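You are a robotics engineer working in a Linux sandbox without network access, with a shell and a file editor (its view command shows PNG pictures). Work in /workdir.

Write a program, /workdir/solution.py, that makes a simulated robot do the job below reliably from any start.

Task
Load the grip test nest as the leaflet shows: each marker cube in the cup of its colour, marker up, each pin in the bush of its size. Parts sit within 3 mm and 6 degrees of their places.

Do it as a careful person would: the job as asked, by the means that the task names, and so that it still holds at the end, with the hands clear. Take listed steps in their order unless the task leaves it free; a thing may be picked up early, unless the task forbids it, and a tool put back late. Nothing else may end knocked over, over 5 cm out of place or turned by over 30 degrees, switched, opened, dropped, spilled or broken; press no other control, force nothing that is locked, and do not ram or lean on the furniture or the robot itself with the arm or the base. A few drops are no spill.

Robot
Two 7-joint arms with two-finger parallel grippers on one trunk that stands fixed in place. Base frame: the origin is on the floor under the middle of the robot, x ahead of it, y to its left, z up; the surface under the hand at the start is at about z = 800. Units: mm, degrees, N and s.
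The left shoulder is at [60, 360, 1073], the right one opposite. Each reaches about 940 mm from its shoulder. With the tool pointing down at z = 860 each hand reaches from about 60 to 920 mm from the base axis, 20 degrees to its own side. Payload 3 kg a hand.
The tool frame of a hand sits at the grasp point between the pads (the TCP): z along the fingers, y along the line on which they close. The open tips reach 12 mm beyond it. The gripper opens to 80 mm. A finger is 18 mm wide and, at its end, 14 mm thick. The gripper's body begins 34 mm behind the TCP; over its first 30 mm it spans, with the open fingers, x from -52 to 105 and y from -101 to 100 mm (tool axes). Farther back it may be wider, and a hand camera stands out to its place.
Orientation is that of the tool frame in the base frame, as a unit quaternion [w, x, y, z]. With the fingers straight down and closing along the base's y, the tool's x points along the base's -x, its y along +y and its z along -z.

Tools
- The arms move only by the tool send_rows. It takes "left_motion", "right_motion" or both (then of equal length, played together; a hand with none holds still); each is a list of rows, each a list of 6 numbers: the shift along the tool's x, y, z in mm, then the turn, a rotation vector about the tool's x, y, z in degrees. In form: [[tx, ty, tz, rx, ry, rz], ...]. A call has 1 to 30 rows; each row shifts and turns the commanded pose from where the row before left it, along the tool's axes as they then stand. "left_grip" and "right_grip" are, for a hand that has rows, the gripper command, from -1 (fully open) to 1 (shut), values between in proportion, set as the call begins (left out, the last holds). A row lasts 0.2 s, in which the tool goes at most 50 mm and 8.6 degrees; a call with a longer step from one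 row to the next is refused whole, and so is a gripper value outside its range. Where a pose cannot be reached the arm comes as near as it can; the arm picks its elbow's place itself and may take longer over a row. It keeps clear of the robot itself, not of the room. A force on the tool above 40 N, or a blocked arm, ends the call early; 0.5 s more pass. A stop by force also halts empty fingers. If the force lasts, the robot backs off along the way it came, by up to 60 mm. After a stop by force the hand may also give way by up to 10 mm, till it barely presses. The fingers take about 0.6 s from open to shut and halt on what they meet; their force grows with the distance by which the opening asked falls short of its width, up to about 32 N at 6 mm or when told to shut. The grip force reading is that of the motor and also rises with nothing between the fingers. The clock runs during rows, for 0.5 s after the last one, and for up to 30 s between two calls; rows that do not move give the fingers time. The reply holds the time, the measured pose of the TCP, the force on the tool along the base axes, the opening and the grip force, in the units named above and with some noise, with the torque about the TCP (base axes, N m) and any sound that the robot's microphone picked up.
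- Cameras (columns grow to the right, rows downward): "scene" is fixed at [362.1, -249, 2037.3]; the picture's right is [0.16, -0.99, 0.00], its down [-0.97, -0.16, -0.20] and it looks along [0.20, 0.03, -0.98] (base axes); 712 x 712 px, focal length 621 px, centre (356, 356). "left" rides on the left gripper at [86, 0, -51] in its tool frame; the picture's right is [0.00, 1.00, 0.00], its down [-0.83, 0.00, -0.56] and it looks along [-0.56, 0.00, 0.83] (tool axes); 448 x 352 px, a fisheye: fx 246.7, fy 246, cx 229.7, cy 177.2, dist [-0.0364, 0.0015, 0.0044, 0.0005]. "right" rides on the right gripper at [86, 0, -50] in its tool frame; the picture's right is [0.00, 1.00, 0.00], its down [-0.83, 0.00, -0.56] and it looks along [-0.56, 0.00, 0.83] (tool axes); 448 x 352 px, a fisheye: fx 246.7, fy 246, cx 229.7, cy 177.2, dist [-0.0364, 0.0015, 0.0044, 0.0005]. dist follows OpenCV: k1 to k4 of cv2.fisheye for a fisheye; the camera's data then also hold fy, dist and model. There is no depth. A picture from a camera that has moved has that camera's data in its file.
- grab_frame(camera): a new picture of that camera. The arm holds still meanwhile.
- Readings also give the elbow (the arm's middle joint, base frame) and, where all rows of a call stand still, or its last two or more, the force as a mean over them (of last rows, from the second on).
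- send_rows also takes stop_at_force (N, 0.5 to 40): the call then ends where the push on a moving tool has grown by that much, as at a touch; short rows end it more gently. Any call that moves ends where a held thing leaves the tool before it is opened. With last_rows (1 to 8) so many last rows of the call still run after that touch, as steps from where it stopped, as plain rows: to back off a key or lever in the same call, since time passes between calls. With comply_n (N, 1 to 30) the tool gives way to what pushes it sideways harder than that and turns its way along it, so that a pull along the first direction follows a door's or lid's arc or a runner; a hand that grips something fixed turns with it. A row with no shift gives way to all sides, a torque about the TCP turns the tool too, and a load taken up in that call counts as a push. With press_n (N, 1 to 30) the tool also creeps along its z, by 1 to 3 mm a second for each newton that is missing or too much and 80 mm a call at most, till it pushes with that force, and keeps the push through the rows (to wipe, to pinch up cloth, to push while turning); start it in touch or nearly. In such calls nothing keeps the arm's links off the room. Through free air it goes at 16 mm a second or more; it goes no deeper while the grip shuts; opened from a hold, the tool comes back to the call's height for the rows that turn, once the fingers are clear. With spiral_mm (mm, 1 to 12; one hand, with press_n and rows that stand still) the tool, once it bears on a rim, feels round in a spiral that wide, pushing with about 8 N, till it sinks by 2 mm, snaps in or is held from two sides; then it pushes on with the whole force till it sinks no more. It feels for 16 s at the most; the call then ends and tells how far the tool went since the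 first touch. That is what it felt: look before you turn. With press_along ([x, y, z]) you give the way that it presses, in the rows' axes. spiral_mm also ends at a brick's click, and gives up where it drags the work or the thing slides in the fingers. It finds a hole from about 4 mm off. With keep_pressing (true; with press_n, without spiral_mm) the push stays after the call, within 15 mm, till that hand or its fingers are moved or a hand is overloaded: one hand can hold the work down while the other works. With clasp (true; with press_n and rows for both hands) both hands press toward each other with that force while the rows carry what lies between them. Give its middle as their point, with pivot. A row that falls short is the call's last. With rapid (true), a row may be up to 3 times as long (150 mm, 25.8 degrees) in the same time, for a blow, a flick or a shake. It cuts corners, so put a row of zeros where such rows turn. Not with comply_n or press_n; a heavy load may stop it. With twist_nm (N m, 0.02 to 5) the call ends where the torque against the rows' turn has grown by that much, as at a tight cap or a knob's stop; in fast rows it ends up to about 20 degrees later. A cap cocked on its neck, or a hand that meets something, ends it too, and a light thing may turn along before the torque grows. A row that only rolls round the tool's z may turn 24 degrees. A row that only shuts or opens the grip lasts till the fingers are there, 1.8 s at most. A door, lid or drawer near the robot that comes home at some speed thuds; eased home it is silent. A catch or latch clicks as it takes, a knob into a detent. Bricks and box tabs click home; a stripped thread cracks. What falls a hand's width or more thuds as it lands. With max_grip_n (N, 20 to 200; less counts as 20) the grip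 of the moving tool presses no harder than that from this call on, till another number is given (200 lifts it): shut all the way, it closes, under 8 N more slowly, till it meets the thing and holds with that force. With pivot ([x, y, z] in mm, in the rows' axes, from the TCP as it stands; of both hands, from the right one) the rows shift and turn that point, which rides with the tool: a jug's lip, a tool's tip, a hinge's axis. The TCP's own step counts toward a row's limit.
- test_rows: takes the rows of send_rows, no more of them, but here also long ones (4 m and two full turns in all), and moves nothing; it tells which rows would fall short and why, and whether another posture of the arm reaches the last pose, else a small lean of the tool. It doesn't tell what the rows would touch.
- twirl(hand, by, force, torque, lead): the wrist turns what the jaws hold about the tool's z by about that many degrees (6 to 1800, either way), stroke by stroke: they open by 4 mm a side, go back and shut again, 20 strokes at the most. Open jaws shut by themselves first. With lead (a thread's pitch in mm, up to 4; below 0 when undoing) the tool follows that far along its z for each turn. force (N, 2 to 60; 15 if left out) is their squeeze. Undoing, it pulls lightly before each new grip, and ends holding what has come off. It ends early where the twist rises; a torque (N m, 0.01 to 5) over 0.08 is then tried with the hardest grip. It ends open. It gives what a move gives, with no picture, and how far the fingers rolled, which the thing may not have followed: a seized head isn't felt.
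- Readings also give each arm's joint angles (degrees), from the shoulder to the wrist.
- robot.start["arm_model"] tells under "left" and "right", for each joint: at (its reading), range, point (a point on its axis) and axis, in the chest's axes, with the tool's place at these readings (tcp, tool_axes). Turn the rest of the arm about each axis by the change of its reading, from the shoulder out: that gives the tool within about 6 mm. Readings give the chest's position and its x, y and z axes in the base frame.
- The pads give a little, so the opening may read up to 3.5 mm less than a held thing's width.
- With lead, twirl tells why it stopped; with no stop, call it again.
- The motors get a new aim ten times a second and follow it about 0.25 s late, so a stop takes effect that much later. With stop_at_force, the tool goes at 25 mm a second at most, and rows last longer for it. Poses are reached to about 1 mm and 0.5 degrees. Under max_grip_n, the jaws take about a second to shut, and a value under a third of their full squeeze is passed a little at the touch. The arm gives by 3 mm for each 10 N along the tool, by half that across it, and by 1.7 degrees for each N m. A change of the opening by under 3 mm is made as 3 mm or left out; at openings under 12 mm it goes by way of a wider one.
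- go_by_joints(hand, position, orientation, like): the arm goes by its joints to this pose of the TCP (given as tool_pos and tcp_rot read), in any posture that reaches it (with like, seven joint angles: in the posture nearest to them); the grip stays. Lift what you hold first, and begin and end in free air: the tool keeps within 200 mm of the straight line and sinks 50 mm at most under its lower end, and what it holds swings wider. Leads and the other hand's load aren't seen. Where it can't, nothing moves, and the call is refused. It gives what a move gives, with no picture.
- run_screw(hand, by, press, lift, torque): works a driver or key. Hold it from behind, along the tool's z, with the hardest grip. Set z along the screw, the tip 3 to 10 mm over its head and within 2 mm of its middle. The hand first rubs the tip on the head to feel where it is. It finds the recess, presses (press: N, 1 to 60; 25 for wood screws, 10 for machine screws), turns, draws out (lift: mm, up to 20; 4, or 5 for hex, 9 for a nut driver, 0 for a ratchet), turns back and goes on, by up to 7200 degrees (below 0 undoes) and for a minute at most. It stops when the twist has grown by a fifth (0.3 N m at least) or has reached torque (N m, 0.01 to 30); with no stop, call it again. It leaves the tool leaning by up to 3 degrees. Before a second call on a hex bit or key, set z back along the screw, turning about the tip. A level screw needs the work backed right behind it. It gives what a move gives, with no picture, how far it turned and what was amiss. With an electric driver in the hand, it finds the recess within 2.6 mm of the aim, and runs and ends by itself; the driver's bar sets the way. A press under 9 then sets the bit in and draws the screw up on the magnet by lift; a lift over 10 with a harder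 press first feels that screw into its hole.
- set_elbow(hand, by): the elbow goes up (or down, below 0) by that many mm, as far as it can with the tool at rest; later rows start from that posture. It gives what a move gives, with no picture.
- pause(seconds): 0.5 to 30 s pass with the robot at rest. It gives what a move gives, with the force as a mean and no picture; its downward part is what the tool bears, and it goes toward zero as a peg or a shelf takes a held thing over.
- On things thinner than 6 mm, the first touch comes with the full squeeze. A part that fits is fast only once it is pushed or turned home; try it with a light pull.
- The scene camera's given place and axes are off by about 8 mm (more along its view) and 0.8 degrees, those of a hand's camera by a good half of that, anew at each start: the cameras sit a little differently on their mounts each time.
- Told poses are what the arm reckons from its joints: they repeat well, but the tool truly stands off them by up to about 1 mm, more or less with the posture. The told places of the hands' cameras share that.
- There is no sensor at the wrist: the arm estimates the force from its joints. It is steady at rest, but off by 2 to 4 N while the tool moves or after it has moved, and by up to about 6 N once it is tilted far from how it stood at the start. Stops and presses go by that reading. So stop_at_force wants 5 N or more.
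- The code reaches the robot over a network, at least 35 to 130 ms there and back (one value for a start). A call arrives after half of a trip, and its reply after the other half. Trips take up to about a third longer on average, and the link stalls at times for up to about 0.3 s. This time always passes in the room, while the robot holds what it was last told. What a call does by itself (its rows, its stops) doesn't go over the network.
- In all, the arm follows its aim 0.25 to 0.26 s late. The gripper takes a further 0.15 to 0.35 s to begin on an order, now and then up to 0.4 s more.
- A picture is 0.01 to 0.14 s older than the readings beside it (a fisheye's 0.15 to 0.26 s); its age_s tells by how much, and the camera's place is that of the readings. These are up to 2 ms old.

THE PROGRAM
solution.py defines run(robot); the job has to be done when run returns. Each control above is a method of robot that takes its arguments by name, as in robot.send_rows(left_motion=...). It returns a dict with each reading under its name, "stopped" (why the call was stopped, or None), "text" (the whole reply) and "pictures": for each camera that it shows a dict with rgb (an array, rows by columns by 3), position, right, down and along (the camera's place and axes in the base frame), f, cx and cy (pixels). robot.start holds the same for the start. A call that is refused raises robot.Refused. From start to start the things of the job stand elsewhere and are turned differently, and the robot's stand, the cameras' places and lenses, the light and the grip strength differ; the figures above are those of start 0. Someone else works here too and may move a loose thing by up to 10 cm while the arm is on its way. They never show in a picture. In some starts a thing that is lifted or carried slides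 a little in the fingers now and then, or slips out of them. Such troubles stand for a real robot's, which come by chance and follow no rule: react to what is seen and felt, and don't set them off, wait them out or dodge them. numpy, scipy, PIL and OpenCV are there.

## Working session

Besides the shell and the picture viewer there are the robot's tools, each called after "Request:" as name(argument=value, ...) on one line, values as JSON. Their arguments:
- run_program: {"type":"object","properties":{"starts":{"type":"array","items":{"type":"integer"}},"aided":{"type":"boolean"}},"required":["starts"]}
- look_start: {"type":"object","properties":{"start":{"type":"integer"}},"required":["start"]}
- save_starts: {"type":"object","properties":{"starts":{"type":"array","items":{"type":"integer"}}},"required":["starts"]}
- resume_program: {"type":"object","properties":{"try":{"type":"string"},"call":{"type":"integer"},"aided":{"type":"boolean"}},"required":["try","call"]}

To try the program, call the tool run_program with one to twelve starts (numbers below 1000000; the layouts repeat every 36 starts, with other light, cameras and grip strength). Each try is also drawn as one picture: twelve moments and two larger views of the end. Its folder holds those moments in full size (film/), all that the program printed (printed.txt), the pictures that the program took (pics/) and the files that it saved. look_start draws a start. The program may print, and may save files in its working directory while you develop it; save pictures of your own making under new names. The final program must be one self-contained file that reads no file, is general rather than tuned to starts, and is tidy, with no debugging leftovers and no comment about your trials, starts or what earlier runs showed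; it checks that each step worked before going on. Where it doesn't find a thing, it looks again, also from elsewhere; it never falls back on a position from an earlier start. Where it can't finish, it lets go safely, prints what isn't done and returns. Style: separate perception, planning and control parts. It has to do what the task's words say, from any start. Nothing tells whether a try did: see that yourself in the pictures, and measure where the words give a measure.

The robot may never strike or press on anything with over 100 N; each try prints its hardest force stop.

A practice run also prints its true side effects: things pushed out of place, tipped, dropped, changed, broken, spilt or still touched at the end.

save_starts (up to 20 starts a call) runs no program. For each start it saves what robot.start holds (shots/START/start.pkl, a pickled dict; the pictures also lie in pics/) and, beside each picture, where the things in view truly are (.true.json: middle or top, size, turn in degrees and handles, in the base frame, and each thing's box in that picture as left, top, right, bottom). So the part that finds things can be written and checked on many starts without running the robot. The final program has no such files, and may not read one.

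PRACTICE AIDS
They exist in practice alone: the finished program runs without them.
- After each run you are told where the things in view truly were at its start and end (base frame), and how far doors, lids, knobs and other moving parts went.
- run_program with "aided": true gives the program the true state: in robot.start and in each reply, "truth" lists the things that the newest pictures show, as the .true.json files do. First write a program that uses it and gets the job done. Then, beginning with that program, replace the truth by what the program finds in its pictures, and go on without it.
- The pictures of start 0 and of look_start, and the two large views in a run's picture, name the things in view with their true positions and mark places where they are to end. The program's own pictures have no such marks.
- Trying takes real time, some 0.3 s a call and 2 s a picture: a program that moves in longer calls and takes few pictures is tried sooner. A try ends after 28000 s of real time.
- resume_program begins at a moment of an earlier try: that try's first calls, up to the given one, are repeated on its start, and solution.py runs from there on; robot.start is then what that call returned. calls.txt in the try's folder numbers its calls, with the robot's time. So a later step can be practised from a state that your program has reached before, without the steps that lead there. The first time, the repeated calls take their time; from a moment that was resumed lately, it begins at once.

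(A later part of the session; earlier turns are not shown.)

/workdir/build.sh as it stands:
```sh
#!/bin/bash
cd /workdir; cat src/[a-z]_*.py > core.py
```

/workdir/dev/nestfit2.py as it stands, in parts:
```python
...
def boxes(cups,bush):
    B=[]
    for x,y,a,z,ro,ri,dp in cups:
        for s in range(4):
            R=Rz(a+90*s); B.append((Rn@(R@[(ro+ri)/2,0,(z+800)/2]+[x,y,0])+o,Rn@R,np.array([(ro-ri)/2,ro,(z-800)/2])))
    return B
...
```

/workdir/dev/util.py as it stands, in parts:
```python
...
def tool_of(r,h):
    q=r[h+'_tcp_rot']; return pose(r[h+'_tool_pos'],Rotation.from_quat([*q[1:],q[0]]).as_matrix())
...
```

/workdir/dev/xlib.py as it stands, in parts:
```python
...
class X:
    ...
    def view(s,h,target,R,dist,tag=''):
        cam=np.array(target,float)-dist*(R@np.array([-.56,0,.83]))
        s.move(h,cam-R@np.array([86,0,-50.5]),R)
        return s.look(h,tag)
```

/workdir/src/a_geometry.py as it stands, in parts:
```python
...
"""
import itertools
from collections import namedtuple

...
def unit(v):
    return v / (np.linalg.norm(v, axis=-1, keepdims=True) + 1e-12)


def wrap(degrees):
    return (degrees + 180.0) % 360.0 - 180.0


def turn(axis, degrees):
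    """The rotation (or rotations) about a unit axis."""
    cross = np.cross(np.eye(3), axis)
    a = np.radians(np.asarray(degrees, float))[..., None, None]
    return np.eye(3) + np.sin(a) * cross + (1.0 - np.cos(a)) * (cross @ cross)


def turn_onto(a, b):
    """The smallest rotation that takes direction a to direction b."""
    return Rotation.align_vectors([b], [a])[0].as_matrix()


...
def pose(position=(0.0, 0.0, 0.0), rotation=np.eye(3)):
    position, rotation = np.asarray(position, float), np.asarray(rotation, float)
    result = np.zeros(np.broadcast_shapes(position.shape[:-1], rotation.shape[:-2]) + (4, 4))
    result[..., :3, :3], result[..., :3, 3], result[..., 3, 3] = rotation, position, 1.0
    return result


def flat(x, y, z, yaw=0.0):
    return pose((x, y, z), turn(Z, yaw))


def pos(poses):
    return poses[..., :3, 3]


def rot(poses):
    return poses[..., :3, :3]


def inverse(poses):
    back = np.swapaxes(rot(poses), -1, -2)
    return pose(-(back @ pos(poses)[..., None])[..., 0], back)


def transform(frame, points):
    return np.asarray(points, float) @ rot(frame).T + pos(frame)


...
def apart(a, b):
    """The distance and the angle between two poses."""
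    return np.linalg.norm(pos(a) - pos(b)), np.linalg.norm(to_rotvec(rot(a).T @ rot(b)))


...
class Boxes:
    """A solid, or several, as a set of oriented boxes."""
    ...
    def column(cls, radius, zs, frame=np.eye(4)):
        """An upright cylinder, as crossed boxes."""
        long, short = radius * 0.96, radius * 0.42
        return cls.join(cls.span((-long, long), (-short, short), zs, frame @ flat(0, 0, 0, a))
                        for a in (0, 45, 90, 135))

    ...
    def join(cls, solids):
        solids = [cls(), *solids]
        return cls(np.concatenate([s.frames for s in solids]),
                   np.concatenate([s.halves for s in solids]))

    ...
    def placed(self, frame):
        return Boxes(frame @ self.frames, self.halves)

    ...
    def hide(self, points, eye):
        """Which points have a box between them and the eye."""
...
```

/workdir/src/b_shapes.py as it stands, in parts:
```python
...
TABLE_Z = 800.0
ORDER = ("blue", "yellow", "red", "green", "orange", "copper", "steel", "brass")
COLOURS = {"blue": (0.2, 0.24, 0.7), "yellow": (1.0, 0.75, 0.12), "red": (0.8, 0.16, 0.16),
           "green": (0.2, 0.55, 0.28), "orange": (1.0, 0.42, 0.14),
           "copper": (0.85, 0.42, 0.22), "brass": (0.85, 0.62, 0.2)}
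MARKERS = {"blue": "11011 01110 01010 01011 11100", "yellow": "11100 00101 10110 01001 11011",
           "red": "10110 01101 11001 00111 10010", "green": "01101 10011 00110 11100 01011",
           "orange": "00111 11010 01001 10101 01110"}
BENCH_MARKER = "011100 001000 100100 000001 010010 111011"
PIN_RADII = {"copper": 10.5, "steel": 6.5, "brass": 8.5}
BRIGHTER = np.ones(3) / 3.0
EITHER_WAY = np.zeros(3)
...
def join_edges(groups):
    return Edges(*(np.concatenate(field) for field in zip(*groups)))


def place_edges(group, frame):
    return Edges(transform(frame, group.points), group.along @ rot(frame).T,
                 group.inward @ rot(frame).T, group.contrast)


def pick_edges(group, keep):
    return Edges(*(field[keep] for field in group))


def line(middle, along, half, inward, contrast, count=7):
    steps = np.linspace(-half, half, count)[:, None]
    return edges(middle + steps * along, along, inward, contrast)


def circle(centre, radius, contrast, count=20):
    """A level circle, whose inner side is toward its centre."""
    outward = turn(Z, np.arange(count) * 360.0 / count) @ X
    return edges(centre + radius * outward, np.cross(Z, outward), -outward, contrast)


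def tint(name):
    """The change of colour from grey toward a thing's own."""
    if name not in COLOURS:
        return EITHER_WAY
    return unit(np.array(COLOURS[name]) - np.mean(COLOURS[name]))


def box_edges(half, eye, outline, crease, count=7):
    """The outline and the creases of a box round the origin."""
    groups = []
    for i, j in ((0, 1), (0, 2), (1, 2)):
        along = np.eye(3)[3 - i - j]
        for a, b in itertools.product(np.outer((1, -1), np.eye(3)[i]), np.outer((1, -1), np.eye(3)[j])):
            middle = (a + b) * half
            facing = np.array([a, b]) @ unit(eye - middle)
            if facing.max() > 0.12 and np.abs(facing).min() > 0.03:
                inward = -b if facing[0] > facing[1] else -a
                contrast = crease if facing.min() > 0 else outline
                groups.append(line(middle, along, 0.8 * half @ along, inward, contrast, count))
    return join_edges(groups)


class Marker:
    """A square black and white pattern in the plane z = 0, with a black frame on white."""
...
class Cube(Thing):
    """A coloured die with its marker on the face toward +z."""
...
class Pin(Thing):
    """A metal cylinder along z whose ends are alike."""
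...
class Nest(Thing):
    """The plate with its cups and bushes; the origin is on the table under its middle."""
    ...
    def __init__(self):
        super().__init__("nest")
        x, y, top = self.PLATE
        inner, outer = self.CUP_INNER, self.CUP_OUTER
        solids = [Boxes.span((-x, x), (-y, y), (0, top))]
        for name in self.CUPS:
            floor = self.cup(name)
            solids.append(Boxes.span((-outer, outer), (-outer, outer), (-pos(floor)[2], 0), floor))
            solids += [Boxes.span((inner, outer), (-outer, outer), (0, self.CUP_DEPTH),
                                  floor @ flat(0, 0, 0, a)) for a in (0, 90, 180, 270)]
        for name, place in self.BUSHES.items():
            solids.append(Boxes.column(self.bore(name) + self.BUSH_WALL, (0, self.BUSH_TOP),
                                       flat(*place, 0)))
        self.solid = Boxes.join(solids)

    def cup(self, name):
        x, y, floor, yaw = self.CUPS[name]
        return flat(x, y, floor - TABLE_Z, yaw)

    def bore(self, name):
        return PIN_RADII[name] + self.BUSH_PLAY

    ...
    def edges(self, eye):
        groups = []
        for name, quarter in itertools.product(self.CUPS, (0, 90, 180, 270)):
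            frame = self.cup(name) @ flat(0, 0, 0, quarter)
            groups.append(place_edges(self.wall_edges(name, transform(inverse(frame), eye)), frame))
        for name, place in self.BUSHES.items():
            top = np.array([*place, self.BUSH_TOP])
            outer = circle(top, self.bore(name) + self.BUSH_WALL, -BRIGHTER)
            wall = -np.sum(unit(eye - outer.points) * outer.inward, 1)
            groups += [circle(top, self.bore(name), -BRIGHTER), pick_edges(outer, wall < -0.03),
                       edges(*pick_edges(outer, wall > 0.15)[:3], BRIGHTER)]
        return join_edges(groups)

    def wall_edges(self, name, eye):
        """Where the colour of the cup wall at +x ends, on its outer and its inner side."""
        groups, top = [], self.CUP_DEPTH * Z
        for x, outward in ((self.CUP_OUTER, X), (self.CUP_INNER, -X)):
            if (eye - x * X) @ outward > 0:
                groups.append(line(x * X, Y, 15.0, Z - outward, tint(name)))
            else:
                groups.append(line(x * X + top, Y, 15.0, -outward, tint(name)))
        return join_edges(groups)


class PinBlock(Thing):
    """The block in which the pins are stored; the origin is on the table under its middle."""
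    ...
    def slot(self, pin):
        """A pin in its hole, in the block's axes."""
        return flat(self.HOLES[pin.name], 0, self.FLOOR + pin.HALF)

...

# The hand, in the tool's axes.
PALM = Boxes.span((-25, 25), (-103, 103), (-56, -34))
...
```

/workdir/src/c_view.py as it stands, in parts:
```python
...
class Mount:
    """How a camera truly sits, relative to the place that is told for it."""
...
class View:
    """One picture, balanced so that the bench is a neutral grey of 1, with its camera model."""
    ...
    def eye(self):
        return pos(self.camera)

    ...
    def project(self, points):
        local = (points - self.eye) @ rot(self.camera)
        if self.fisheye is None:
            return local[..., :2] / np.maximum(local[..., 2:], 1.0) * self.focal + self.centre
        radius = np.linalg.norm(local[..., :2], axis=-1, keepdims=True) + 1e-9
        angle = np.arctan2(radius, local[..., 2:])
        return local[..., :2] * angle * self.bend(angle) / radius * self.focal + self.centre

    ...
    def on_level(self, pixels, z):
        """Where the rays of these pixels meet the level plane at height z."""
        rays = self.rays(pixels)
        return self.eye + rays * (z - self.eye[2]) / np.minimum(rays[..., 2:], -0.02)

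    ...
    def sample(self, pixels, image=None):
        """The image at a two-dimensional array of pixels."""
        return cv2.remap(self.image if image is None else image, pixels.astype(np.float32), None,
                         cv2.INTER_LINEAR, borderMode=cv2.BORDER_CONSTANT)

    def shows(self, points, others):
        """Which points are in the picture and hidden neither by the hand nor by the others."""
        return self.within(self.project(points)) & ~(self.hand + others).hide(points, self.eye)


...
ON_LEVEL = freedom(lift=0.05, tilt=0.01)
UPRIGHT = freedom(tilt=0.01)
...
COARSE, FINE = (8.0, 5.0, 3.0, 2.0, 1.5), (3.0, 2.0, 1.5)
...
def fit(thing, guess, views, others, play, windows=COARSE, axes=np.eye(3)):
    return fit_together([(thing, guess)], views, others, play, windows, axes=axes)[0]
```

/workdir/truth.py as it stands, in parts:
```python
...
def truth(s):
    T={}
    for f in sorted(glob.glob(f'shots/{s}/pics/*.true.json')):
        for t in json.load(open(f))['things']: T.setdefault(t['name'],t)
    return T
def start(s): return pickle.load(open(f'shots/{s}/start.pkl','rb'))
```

```bash
cd /workdir; python3 - <<'E'
s=open('src/b_shapes.py').read()
a=s.index('COLOURS = {'); b=s.index('MARKERS = {')
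s=s[:a]+'''HUES = {"blue": (-126, 25), "yellow": (45, 10), "red": (3, 9), "green": (129, 25),
        "orange": (20, 8), "copper": (21, 10), "brass": (40, 10)}  # middle and spread
HUE_AXES = np.array([[1.0, -0.5, -0.5], [0.0, 0.866, -0.866]])
'''+s[b:]
a=s.index('    if name not in COLOURS'); b=s.index('def box_edges')
s=s[:a]+'''    if name not in HUES:
        return EITHER_WAY
    return unit(turn(Z, HUES[name][0])[:2, 0] @ HUE_AXES)


'''+s[b:]
s=s.replace('''        super().__init__("nest")
''','''        super().__init__("nest")
        self.filled = set()
''')
s=s.replace('''            groups += [circle(top, self.bore(name), -BRIGHTER), pick_edges(outer, wall < -0.03),
                       edges(*pick_edges(outer, wall > 0.15)[:3], BRIGHTER)]
''','''            groups += [pick_edges(outer, wall < -0.03),
                       edges(*pick_edges(outer, wall > 0.15)[:3], BRIGHTER)]
            if name not in self.filled:
                groups.append(circle(top, self.bore(name), -BRIGHTER))
''')
s=s.replace('''                groups.append(line(x * X + top, Y, 15.0, -outward, tint(name)))
        return join_edges(groups)
''','''                groups.append(line(x * X + top, Y, 15.0, -outward, tint(name)))
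        return join_edges(groups[:1] if name in self.filled else groups)
''')
s=s.replace('''# The hand, in''','''class Group(Thing):
    """Things that keep their places to each other, given as (thing, pose in the group) pairs."""

    convex = False

    def __init__(self, members):
        super().__init__("group")
        self.members = members
        self.solid = Boxes.join(thing.solid.placed(place) for thing, place in members)

    def edges(self, eye):
        return join_edges(place_edges(thing.edges(transform(inverse(place), eye)), place)
                          for thing, place in self.members)


class BenchMarker(Thing):
    """The large marker in the bench's corner, from which the fixed furniture is reckoned."""

    marker = Marker(BENCH_MARKER, 82.0)

    def __init__(self):
        super().__init__("bench")

    def edges(self, eye):
        return self.marker.pattern


# The hand, in''')
open('src/b_shapes.py','w').write(s)
s=open('src/a_geometry.py').read()
s=s.replace("radius * 0.96, radius * 0.42","radius * 0.924, radius * 0.383").replace('An upright cylinder, as crossed boxes.','An upright cylinder, as the octagon within it.')
s=s.replace("import itertools\n","import functools\nimport itertools\n")
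open('src/a_geometry.py','w').write(s)
s=open('src/c_view.py').read()
s=s.replace('''    def shows(self''','''    @functools.cached_property
    def chroma(self):
        """Hue and saturation of each pixel."""
        a, b = np.moveaxis(self.image @ HUE_AXES.T.astype(np.float32), 2, 0)
        return np.degrees(np.arctan2(b, a)), np.hypot(a, b) / (self.image.mean(2) + 0.1)

    def likeness(self, name):
        """From 0 to 1, how much each pixel has the named thing's colour."""
        (hue, saturation), (middle, spread) = self.chroma, HUES[name]
        strong = np.clip((saturation - 0.14) / 0.16, 0.0, 1.0)
        return (strong * np.exp(-(wrap(hue - middle) / spread) ** 4)).astype(np.float32)

    def shows(self''')
open('src/c_view.py','w').write(s)
E
cat > src/d_detect.py <<'E'
# ---- First guesses from a whole picture ----


def marker_corners(view, marker):
    """The corners, in pixels, of each place where the picture shows this marker."""
    zoom = 3 if view.fisheye is None else 2
    codes = cv2.aruco.Dictionary.getByteListFromBits(marker.bits)
    settings = cv2.aruco.DetectorParameters()
    settings.adaptiveThreshWinSizeMin, settings.adaptiveThreshWinSizeMax = 11, 51
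    settings.adaptiveThreshWinSizeStep = 20
    settings.polygonalApproxAccuracyRate = 0.06
    settings.minMarkerDistanceRate = 0.02
    settings.errorCorrectionRate = 1.0
    settings.perspectiveRemoveIgnoredMarginPerCell = 0.25
    settings.perspectiveRemovePixelPerCell = 8
    detector = cv2.aruco.ArucoDetector(cv2.aruco.Dictionary(codes, len(marker.bits), 2), settings)
    grey = cv2.resize(view.rgb.min(2), None, fx=zoom, fy=zoom, interpolation=cv2.INTER_CUBIC)
    return [(corners[0] + 0.5) / zoom - 0.5 for corners in detector.detectMarkers(grey)[0]]


def rigid_match(local, seen):
    """The level pose that lays the local points on the seen ones."""
    a, b = local - local.mean(0), seen - seen.mean(0)
    yaw = np.degrees(np.arctan2(np.sum(np.cross(a, b)[:, 2]), np.sum(a[:, :2] * b[:, :2])))
    return pose(seen.mean(0) - turn(Z, yaw) @ local.mean(0), turn(Z, yaw))


def level_markers(view, marker, z):
    """Poses of the marker, taken to lie level at height z."""
    spots = [view.on_level(corners, z) for corners in marker_corners(view, marker)]
    sides = [np.linalg.norm(spot - np.roll(spot, 1, axis=0), axis=1) for spot in spots]
    return [rigid_match(marker.corners, spot) for spot, side in zip(spots, sides)
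            if np.abs(side / marker.side - 1).max() < 0.3]


def free_markers(view, marker):
    """Poses of the marker, however it lies; each sighting allows two."""
    places = []
    for corners in marker_corners(view, marker):
        rays = view.rays(corners)
        facing = pose(view.eye, turn_onto(Z, unit(rays.mean(0))))
        local = rays @ rot(facing)
        _, turns, shifts, _ = cv2.solvePnPGeneric(
            marker.corners.astype(float), np.ascontiguousarray(local[:, :2] / local[:, 2:]),
            np.eye(3), None, flags=cv2.SOLVEPNP_IPPE_SQUARE)
        places += [facing @ pose(t.ravel(), cv2.Rodrigues(r)[0]) for r, t in zip(turns, shifts)]
    return places


def level_grid(centre, reach, step, z):
    """A square of points at height z; rows run along y and columns along x."""
    steps = np.arange(-reach, reach + step / 2, step)
    return np.stack(np.broadcast_arrays(centre[0] + steps, centre[1] + steps[:, None], z), axis=-1)


def nest_guess(view, nest):
    """The pose that puts a ring of each cup's colour where that cup belongs."""
    step, centre = 4.0, view.on_level(view.centre, TABLE_Z)
    reach = 700.0 if view.fisheye is None else 360.0
    radius = np.linalg.norm(level_grid((0, 0), 40, step, 0), axis=2)
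    ring, off = (radius > 19) & (radius < 32), (radius < 12) | (radius > 36)
    kernel = (ring / ring.sum() - 0.6 * off / off.sum()).astype(np.float32)
    rings = {}
    for name, (_, _, floor, _) in nest.CUPS.items():
        grid = level_grid(centre, reach, step, floor + nest.CUP_DEPTH)
        rings[name] = np.clip(cv2.filter2D(view.sample(view.project(grid), view.likeness(name)), -1, kernel), 0, 0.45)
    best = (-1.0, None)
    for yaw in np.arange(0.0, 360.0, 3.0):
        total = 0.0
        for name, plane in rings.items():
            dx, dy, _ = turn(Z, yaw) @ pos(nest.cup(name)) / step
            total = total + cv2.warpAffine(plane, np.float32([[1, 0, -dx], [0, 1, -dy]]), plane.shape)
        x, y, _ = grid[np.unravel_index(total.argmax(), total.shape)]
        best = max(best, (total.max(), flat(x, y, TABLE_Z, yaw)), key=lambda entry: entry[0])
    return best[1]


def colour_patches(view, name, z, known=Boxes()):
    """Patches of a part's colour and size, as points at height z, but not on the known solids."""
    mask = view.likeness(name) > 0.5
    rows, columns = np.nonzero(mask)
    if len(known.halves) and len(rows):
        mask[rows, columns] = ~known.hide(view.on_level(np.c_[columns, rows], TABLE_Z), view.eye)
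    mask = cv2.morphologyEx(mask.astype(np.uint8), cv2.MORPH_OPEN, np.ones((2, 2), np.uint8))
    count, labels = cv2.connectedComponents(mask)
    patches = []
    for label in range(1, count):
        points = view.on_level(np.argwhere(labels == label)[:, ::-1], z)
        distance = np.linalg.norm(points.mean(0) - view.eye)
        area = len(points) * (distance / view.focal[0]) ** 2
        if 120 < area < 4500 and len(points) >= 25 and (view.fisheye is None or distance < 650):
            patches.append(points)
    return sorted(patches, key=len, reverse=True)[:8]


def block_guesses(view, block, stored):
    """Poses of the pin block that put its coloured pins on patches of their colours."""
    z = TABLE_Z + block.FLOOR + 44.0
    spots = {pin.name: [patch.mean(0) for patch in colour_patches(view, pin.name, z)]
             for pin in stored if pin.name in HUES}
    holes = {name: np.array([block.HOLES[name], 0.0, z - TABLE_Z]) for name in spots}
    if len(spots) == 2:
        local = np.array(list(holes.values()))
        return [rigid_match(local, np.array(pair)) for pair in itertools.product(*spots.values())
                if abs(np.linalg.norm(pair[0] - pair[1]) - np.linalg.norm(local[0] - local[1])) < 14]
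    return [pose(spot, turn(Z, yaw)) @ pose(-holes[name])
            for name in spots for spot in spots[name][:3] for yaw in range(0, 360, 12)]


def best_fit(thing, guesses, views, others, play, keep=3, windows=COARSE, axes=np.eye(3)):
    """Tries each guess briefly, fits the likeliest in full and returns the best, or None."""
    if len(guesses) > keep:
        trials = [fit(thing, guess, views, others, play, (windows[0], 3.0), axes) for guess in guesses]
        guesses = [trial.pose for trial in sorted(trials, key=merit, reverse=True)[:keep]]
    return max((fit(thing, guess, views, others, play, windows, axes) for guess in guesses),
               key=merit, default=None)


def merit(result):
    """A fit's share of confirmed edges, lessened where few of them were in sight."""
    return 0.0 if result is None else result.share * result.count / (result.count + 6.0)


E
./build.sh; cat > dev/t_detect.py <<'E'
from util import *
import time
for s in range(36):
    S=start(s); T=truth(s); out=[]
    V={cam:View(S['pictures'][cam],Mount(),*((tool_of(S,cam),) if cam!='scene' else ())) for cam in ('right','left','scene')}
    t=T['grip test nest']; tp=flat(*t['centre'][:2],800,t['yaw']); n=Nest(); t0=time.time()
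    for cam in ('right','scene'):
        g=nest_guess(V[cam],n); f=fit(n,g,[V[cam]],Boxes(),UPRIGHT if cam!='scene' else ON_LEVEL); out.append('N%s %.0f/%.0f>%.0f/%.0f %.2f'%(cam[0],*apart(g,tp),*apart(f.pose,tp),merit(f)))
    for cam in V:
        out.append(cam[0]+':'+''.join(c[0] if level_markers(V[cam],Cube(c).marker,846) else '-' for c in MARKERS)+('B' if level_markers(V[cam],BenchMarker.marker,800) else '-'))
    b=PinBlock(); pins=[Pin(k) for k in PIN_RADII]; G=Group([(b,np.eye(4))]+[(p,b.slot(p)) for p in pins])
    c=np.mean([T[k+' pin']['centre'] for k in ('copper','brass')],0); tp=flat(c[0],c[1],800,T['copper pin']['yaw'])
    for cam in ('left','scene'):
        gs=block_guesses(V[cam],b,pins); f=best_fit(G,gs,[V[cam]],Boxes(),ON_LEVEL)
        out.append('P%s %d '%(cam[0],len(gs))+('%.0f/%.0f %.2f'%(*apart(f.pose,tp),merit(f)) if f else '-'))
    print(s,' | '.join(out),'%.1fs'%(time.time()-t0))
E
python3 dev/t_detect.py
```

```text
0 Nr 4/0>6/0 0.84 | Ns 641/177>647/173 0.14 | r:-yrgoB | l:-yrgo- | s:byrgoB | Pl 1 5/2 0.78 | Ps 1 6/0 0.84 2.1s
1 Nr 12/1>10/0 0.88 | Ns 23/1>23/1 0.78 | r:------ | l:--rg-- | s:byrgoB | Pl 1 5/1 0.67 | Ps 1 26/0 0.80 1.9s
2 Nr 16/0>17/0 0.85 | Ns 47/3>41/1 0.82 | r:-yrgo- | l:-yrgo- | s:byr--B | Pl 1 2/1 0.75 | Ps 0 - 2.0s
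3 Nr 7/2>9/1 0.90 | Ns 747/80>759/63 0.07 | r:-y-goB | l:-yr-o- | s:byrgoB | Pl 1 8/0 0.76 | Ps 1 4/0 0.88 2.1s
4 Nr 2/1>5/0 0.86 | Ns 16/1>12/0 0.70 | r:-----B | l:-yrgo- | s:byrgoB | Pl 1 7/0 0.87 | Ps 1 7/1 0.91 2.4s
5 Nr 7/2>14/1 0.83 | Ns 679/74>687/73 0.04 | r:-----B | l:------ | s:byrgoB | Pl 1 7/2 0.53 | Ps 1 14/1 0.94 2.1s
6 Nr 3/1>4/0 0.86 | Ns 14/2>21/0 0.84 | r:-----B | l:-yr--- | s:by-goB | Pl 1 4/0 0.70 | Ps 2 29/0 0.86 2.1s
7 Nr 6/1>5/0 0.86 | Ns 12/1>12/0 0.41 | r:---goB | l:--rg-- | s:byrgoB | Pl 1 2/1 0.69 | Ps 1 9/1 0.79 1.8s
8 Nr 6/1>3/0 0.87 | Ns 27/2>24/0 0.44 | r:-yrgo- | l:------ | s:byrgoB | Pl 0 - | Ps 1 27/1 0.84 1.9s
9 Nr 5/1>7/1 0.84 | Ns 21/2>22/0 0.71 | r:---goB | l:-yrgo- | s:byrgoB | Pl 1 1/0 0.87 | Ps 1 27/0 0.83 2.4s
10 Nr 14/1>3/0 0.80 | Ns 12/2>9/1 0.93 | r:------ | l:-yrg-- | s:byrgoB | Pl 1 12/2 0.78 | Ps 1 24/1 0.78 2.5s
11 Nr 4/0>6/0 0.85 | Ns 2/0>2/0 0.64 | r:--rgoB | l:-yrgo- | s:byrgoB | Pl 1 6/1 0.80 | Ps 1 5/0 0.80 2.3s
12 Nr 6/2>5/1 0.88 | Ns 11/2>14/0 0.81 | r:-yrgoB | l:-yrgo- | s:b-rgoB | Pl 1 4/2 0.74 | Ps 1 24/1 0.93 2.3s
13 Nr 7/1>3/1 0.88 | Ns 8/2>8/0 0.69 | r:-yrgoB | l:-yrgo- | s:byrgoB | Pl 1 8/0 0.76 | Ps 1 10/1 0.82 1.5s
14 Nr 15/0>12/0 0.77 | Ns 23/3>16/0 0.96 | r:-----B | l:--rg-- | s:byrgoB | Pl 1 6/1 0.82 | Ps 1 21/0 0.93 2.0s
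15 Nr 9/1>11/0 0.86 | Ns 26/2>17/0 0.93 | r:-yrgoB | l:-yrg-- | s:b-rg-B | Pl 1 3/1 0.73 | Ps 2 25/1 0.88 1.9s
16 Nr 7/1>11/1 0.89 | Ns 594/163>597/163 0.10 | r:-yrgoB | l:-yrgo- | s:byrgoB | Pl 1 13/1 0.62 | Ps 1 18/0 0.75 1.9s
17 Nr 8/1>8/0 0.89 | Ns 3/2>8/0 0.32 | r:---goB | l:-y-go- | s:byrgoB | Pl 1 5/0 0.92 | Ps 1 7/0 0.86 2.2s
18 Nr 5/2>7/0 0.88 | Ns 22/2>9/0 0.92 | r:---g-B | l:-yrgo- | s:b----B | Pl 1 7/3 0.59 | Ps 1 21/1 0.74 1.8s
19 Nr 8/2>8/0 0.85 | Ns 14/1>16/0 0.80 | r:-y-goB | l:--r--- | s:b----B | Pl 1 5/0 0.82 | Ps 2 20/0 0.89 1.7s
20 Nr 8/1>6/1 0.89 | Ns 19/2>20/0 0.66 | r:-yrgo- | l:-yrgo- | s:byrgoB | Pl 1 6/1 0.82 | Ps 1 29/0 0.70 1.7s
21 Nr 6/5>3/1 0.91 | Ns 24/2>20/0 0.94 | r:------ | l:--rg-- | s:byrgoB | Pl 1 1/2 0.67 | Ps 1 27/0 0.85 2.0s
22 Nr 5/1>2/1 0.87 | Ns 20/1>13/1 0.91 | r:-yrg-B | l:-yrgo- | s:byrgoB | Pl 1 4/2 0.64 | Ps 1 9/1 0.83 1.5s
23 Nr 4/3>7/0 0.85 | Ns 7/3>8/0 0.87 | r:-----B | l:-yrgo- | s:by-goB | Pl 1 8/2 0.54 | Ps 0 - 1.5s
24 Nr 4/1>5/0 0.85 | Ns 37/5>27/2 0.72 | r:-yrgoB | l:-yrg-- | s:byrgoB | Pl 1 3/1 0.61 | Ps 0 - 1.4s
25 Nr 7/0>7/1 0.82 | Ns 10/3>19/0 0.80 | r:-----B | l:-yrgo- | s:b----B | Pl 1 2/0 0.88 | Ps 1 21/1 0.91 1.6s
26 Nr 12/0>9/0 0.86 | Ns 758/93>770/92 0.08 | r:---goB | l:-yrg-- | s:byrgoB | Pl 1 3/0 0.86 | Ps 1 7/1 0.86 2.0s
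27 Nr 5/0>3/1 0.89 | Ns 10/0>10/1 0.63 | r:-yrgoB | l:-yrgo- | s:byr--B | Pl 1 3/0 0.71 | Ps 1 13/0 0.83 2.0s
28 Nr 7/2>10/0 0.89 | Ns 8/1>9/0 0.88 | r:-yrgoB | l:-yrgo- | s:byr-oB | Pl 1 2/1 0.70 | Ps 1 220/2 0.49 1.9s
29 Nr 3/4>6/1 0.88 | Ns 13/1>16/0 0.90 | r:---goB | l:-yrgo- | s:byrgoB | Pl 1 4/0 0.78 | Ps 2 13/0 0.73 1.6s
30 Nr 12/0>3/1 0.84 | Ns 16/0>19/1 0.94 | r:------ | l:-yrgo- | s:byrgoB | Pl 1 6/3 0.83 | Ps 1 23/0 0.79 1.9s
31 Nr 11/3>7/1 0.89 | Ns 7/3>9/1 0.73 | r:-yrgoB | l:-yrgo- | s:byrg-B | Pl 1 3/0 0.87 | Ps 1 11/0 0.88 1.6s
32 Nr 1/1>9/0 0.86 | Ns 24/2>24/1 0.57 | r:-yrgoB | l:-yrgo- | s:b-rgoB | Pl 1 3/0 0.88 | Ps 1 22/0 0.82 1.9s
33 Nr 8/1>7/0 0.87 | Ns 1/1>2/1 0.43 | r:-yrgoB | l:-yrg-- | s:byr-oB | Pl 1 0/1 0.79 | Ps 1 7/1 0.82 1.7s
34 Nr 5/1>5/0 0.87 | Ns 20/1>21/1 0.68 | r:-yrgoB | l:-yrgo- | s:byrgoB | Pl 1 1/1 0.75 | Ps 1 24/0 0.84 2.5s
35 Nr 6/2>3/0 0.89 | Ns 19/1>20/1 0.41 | r:-yrgoB | l:------ | s:byrgoB | Pl 1 3/0 0.67 | Ps 1 11/1 0.80 1.8s
```

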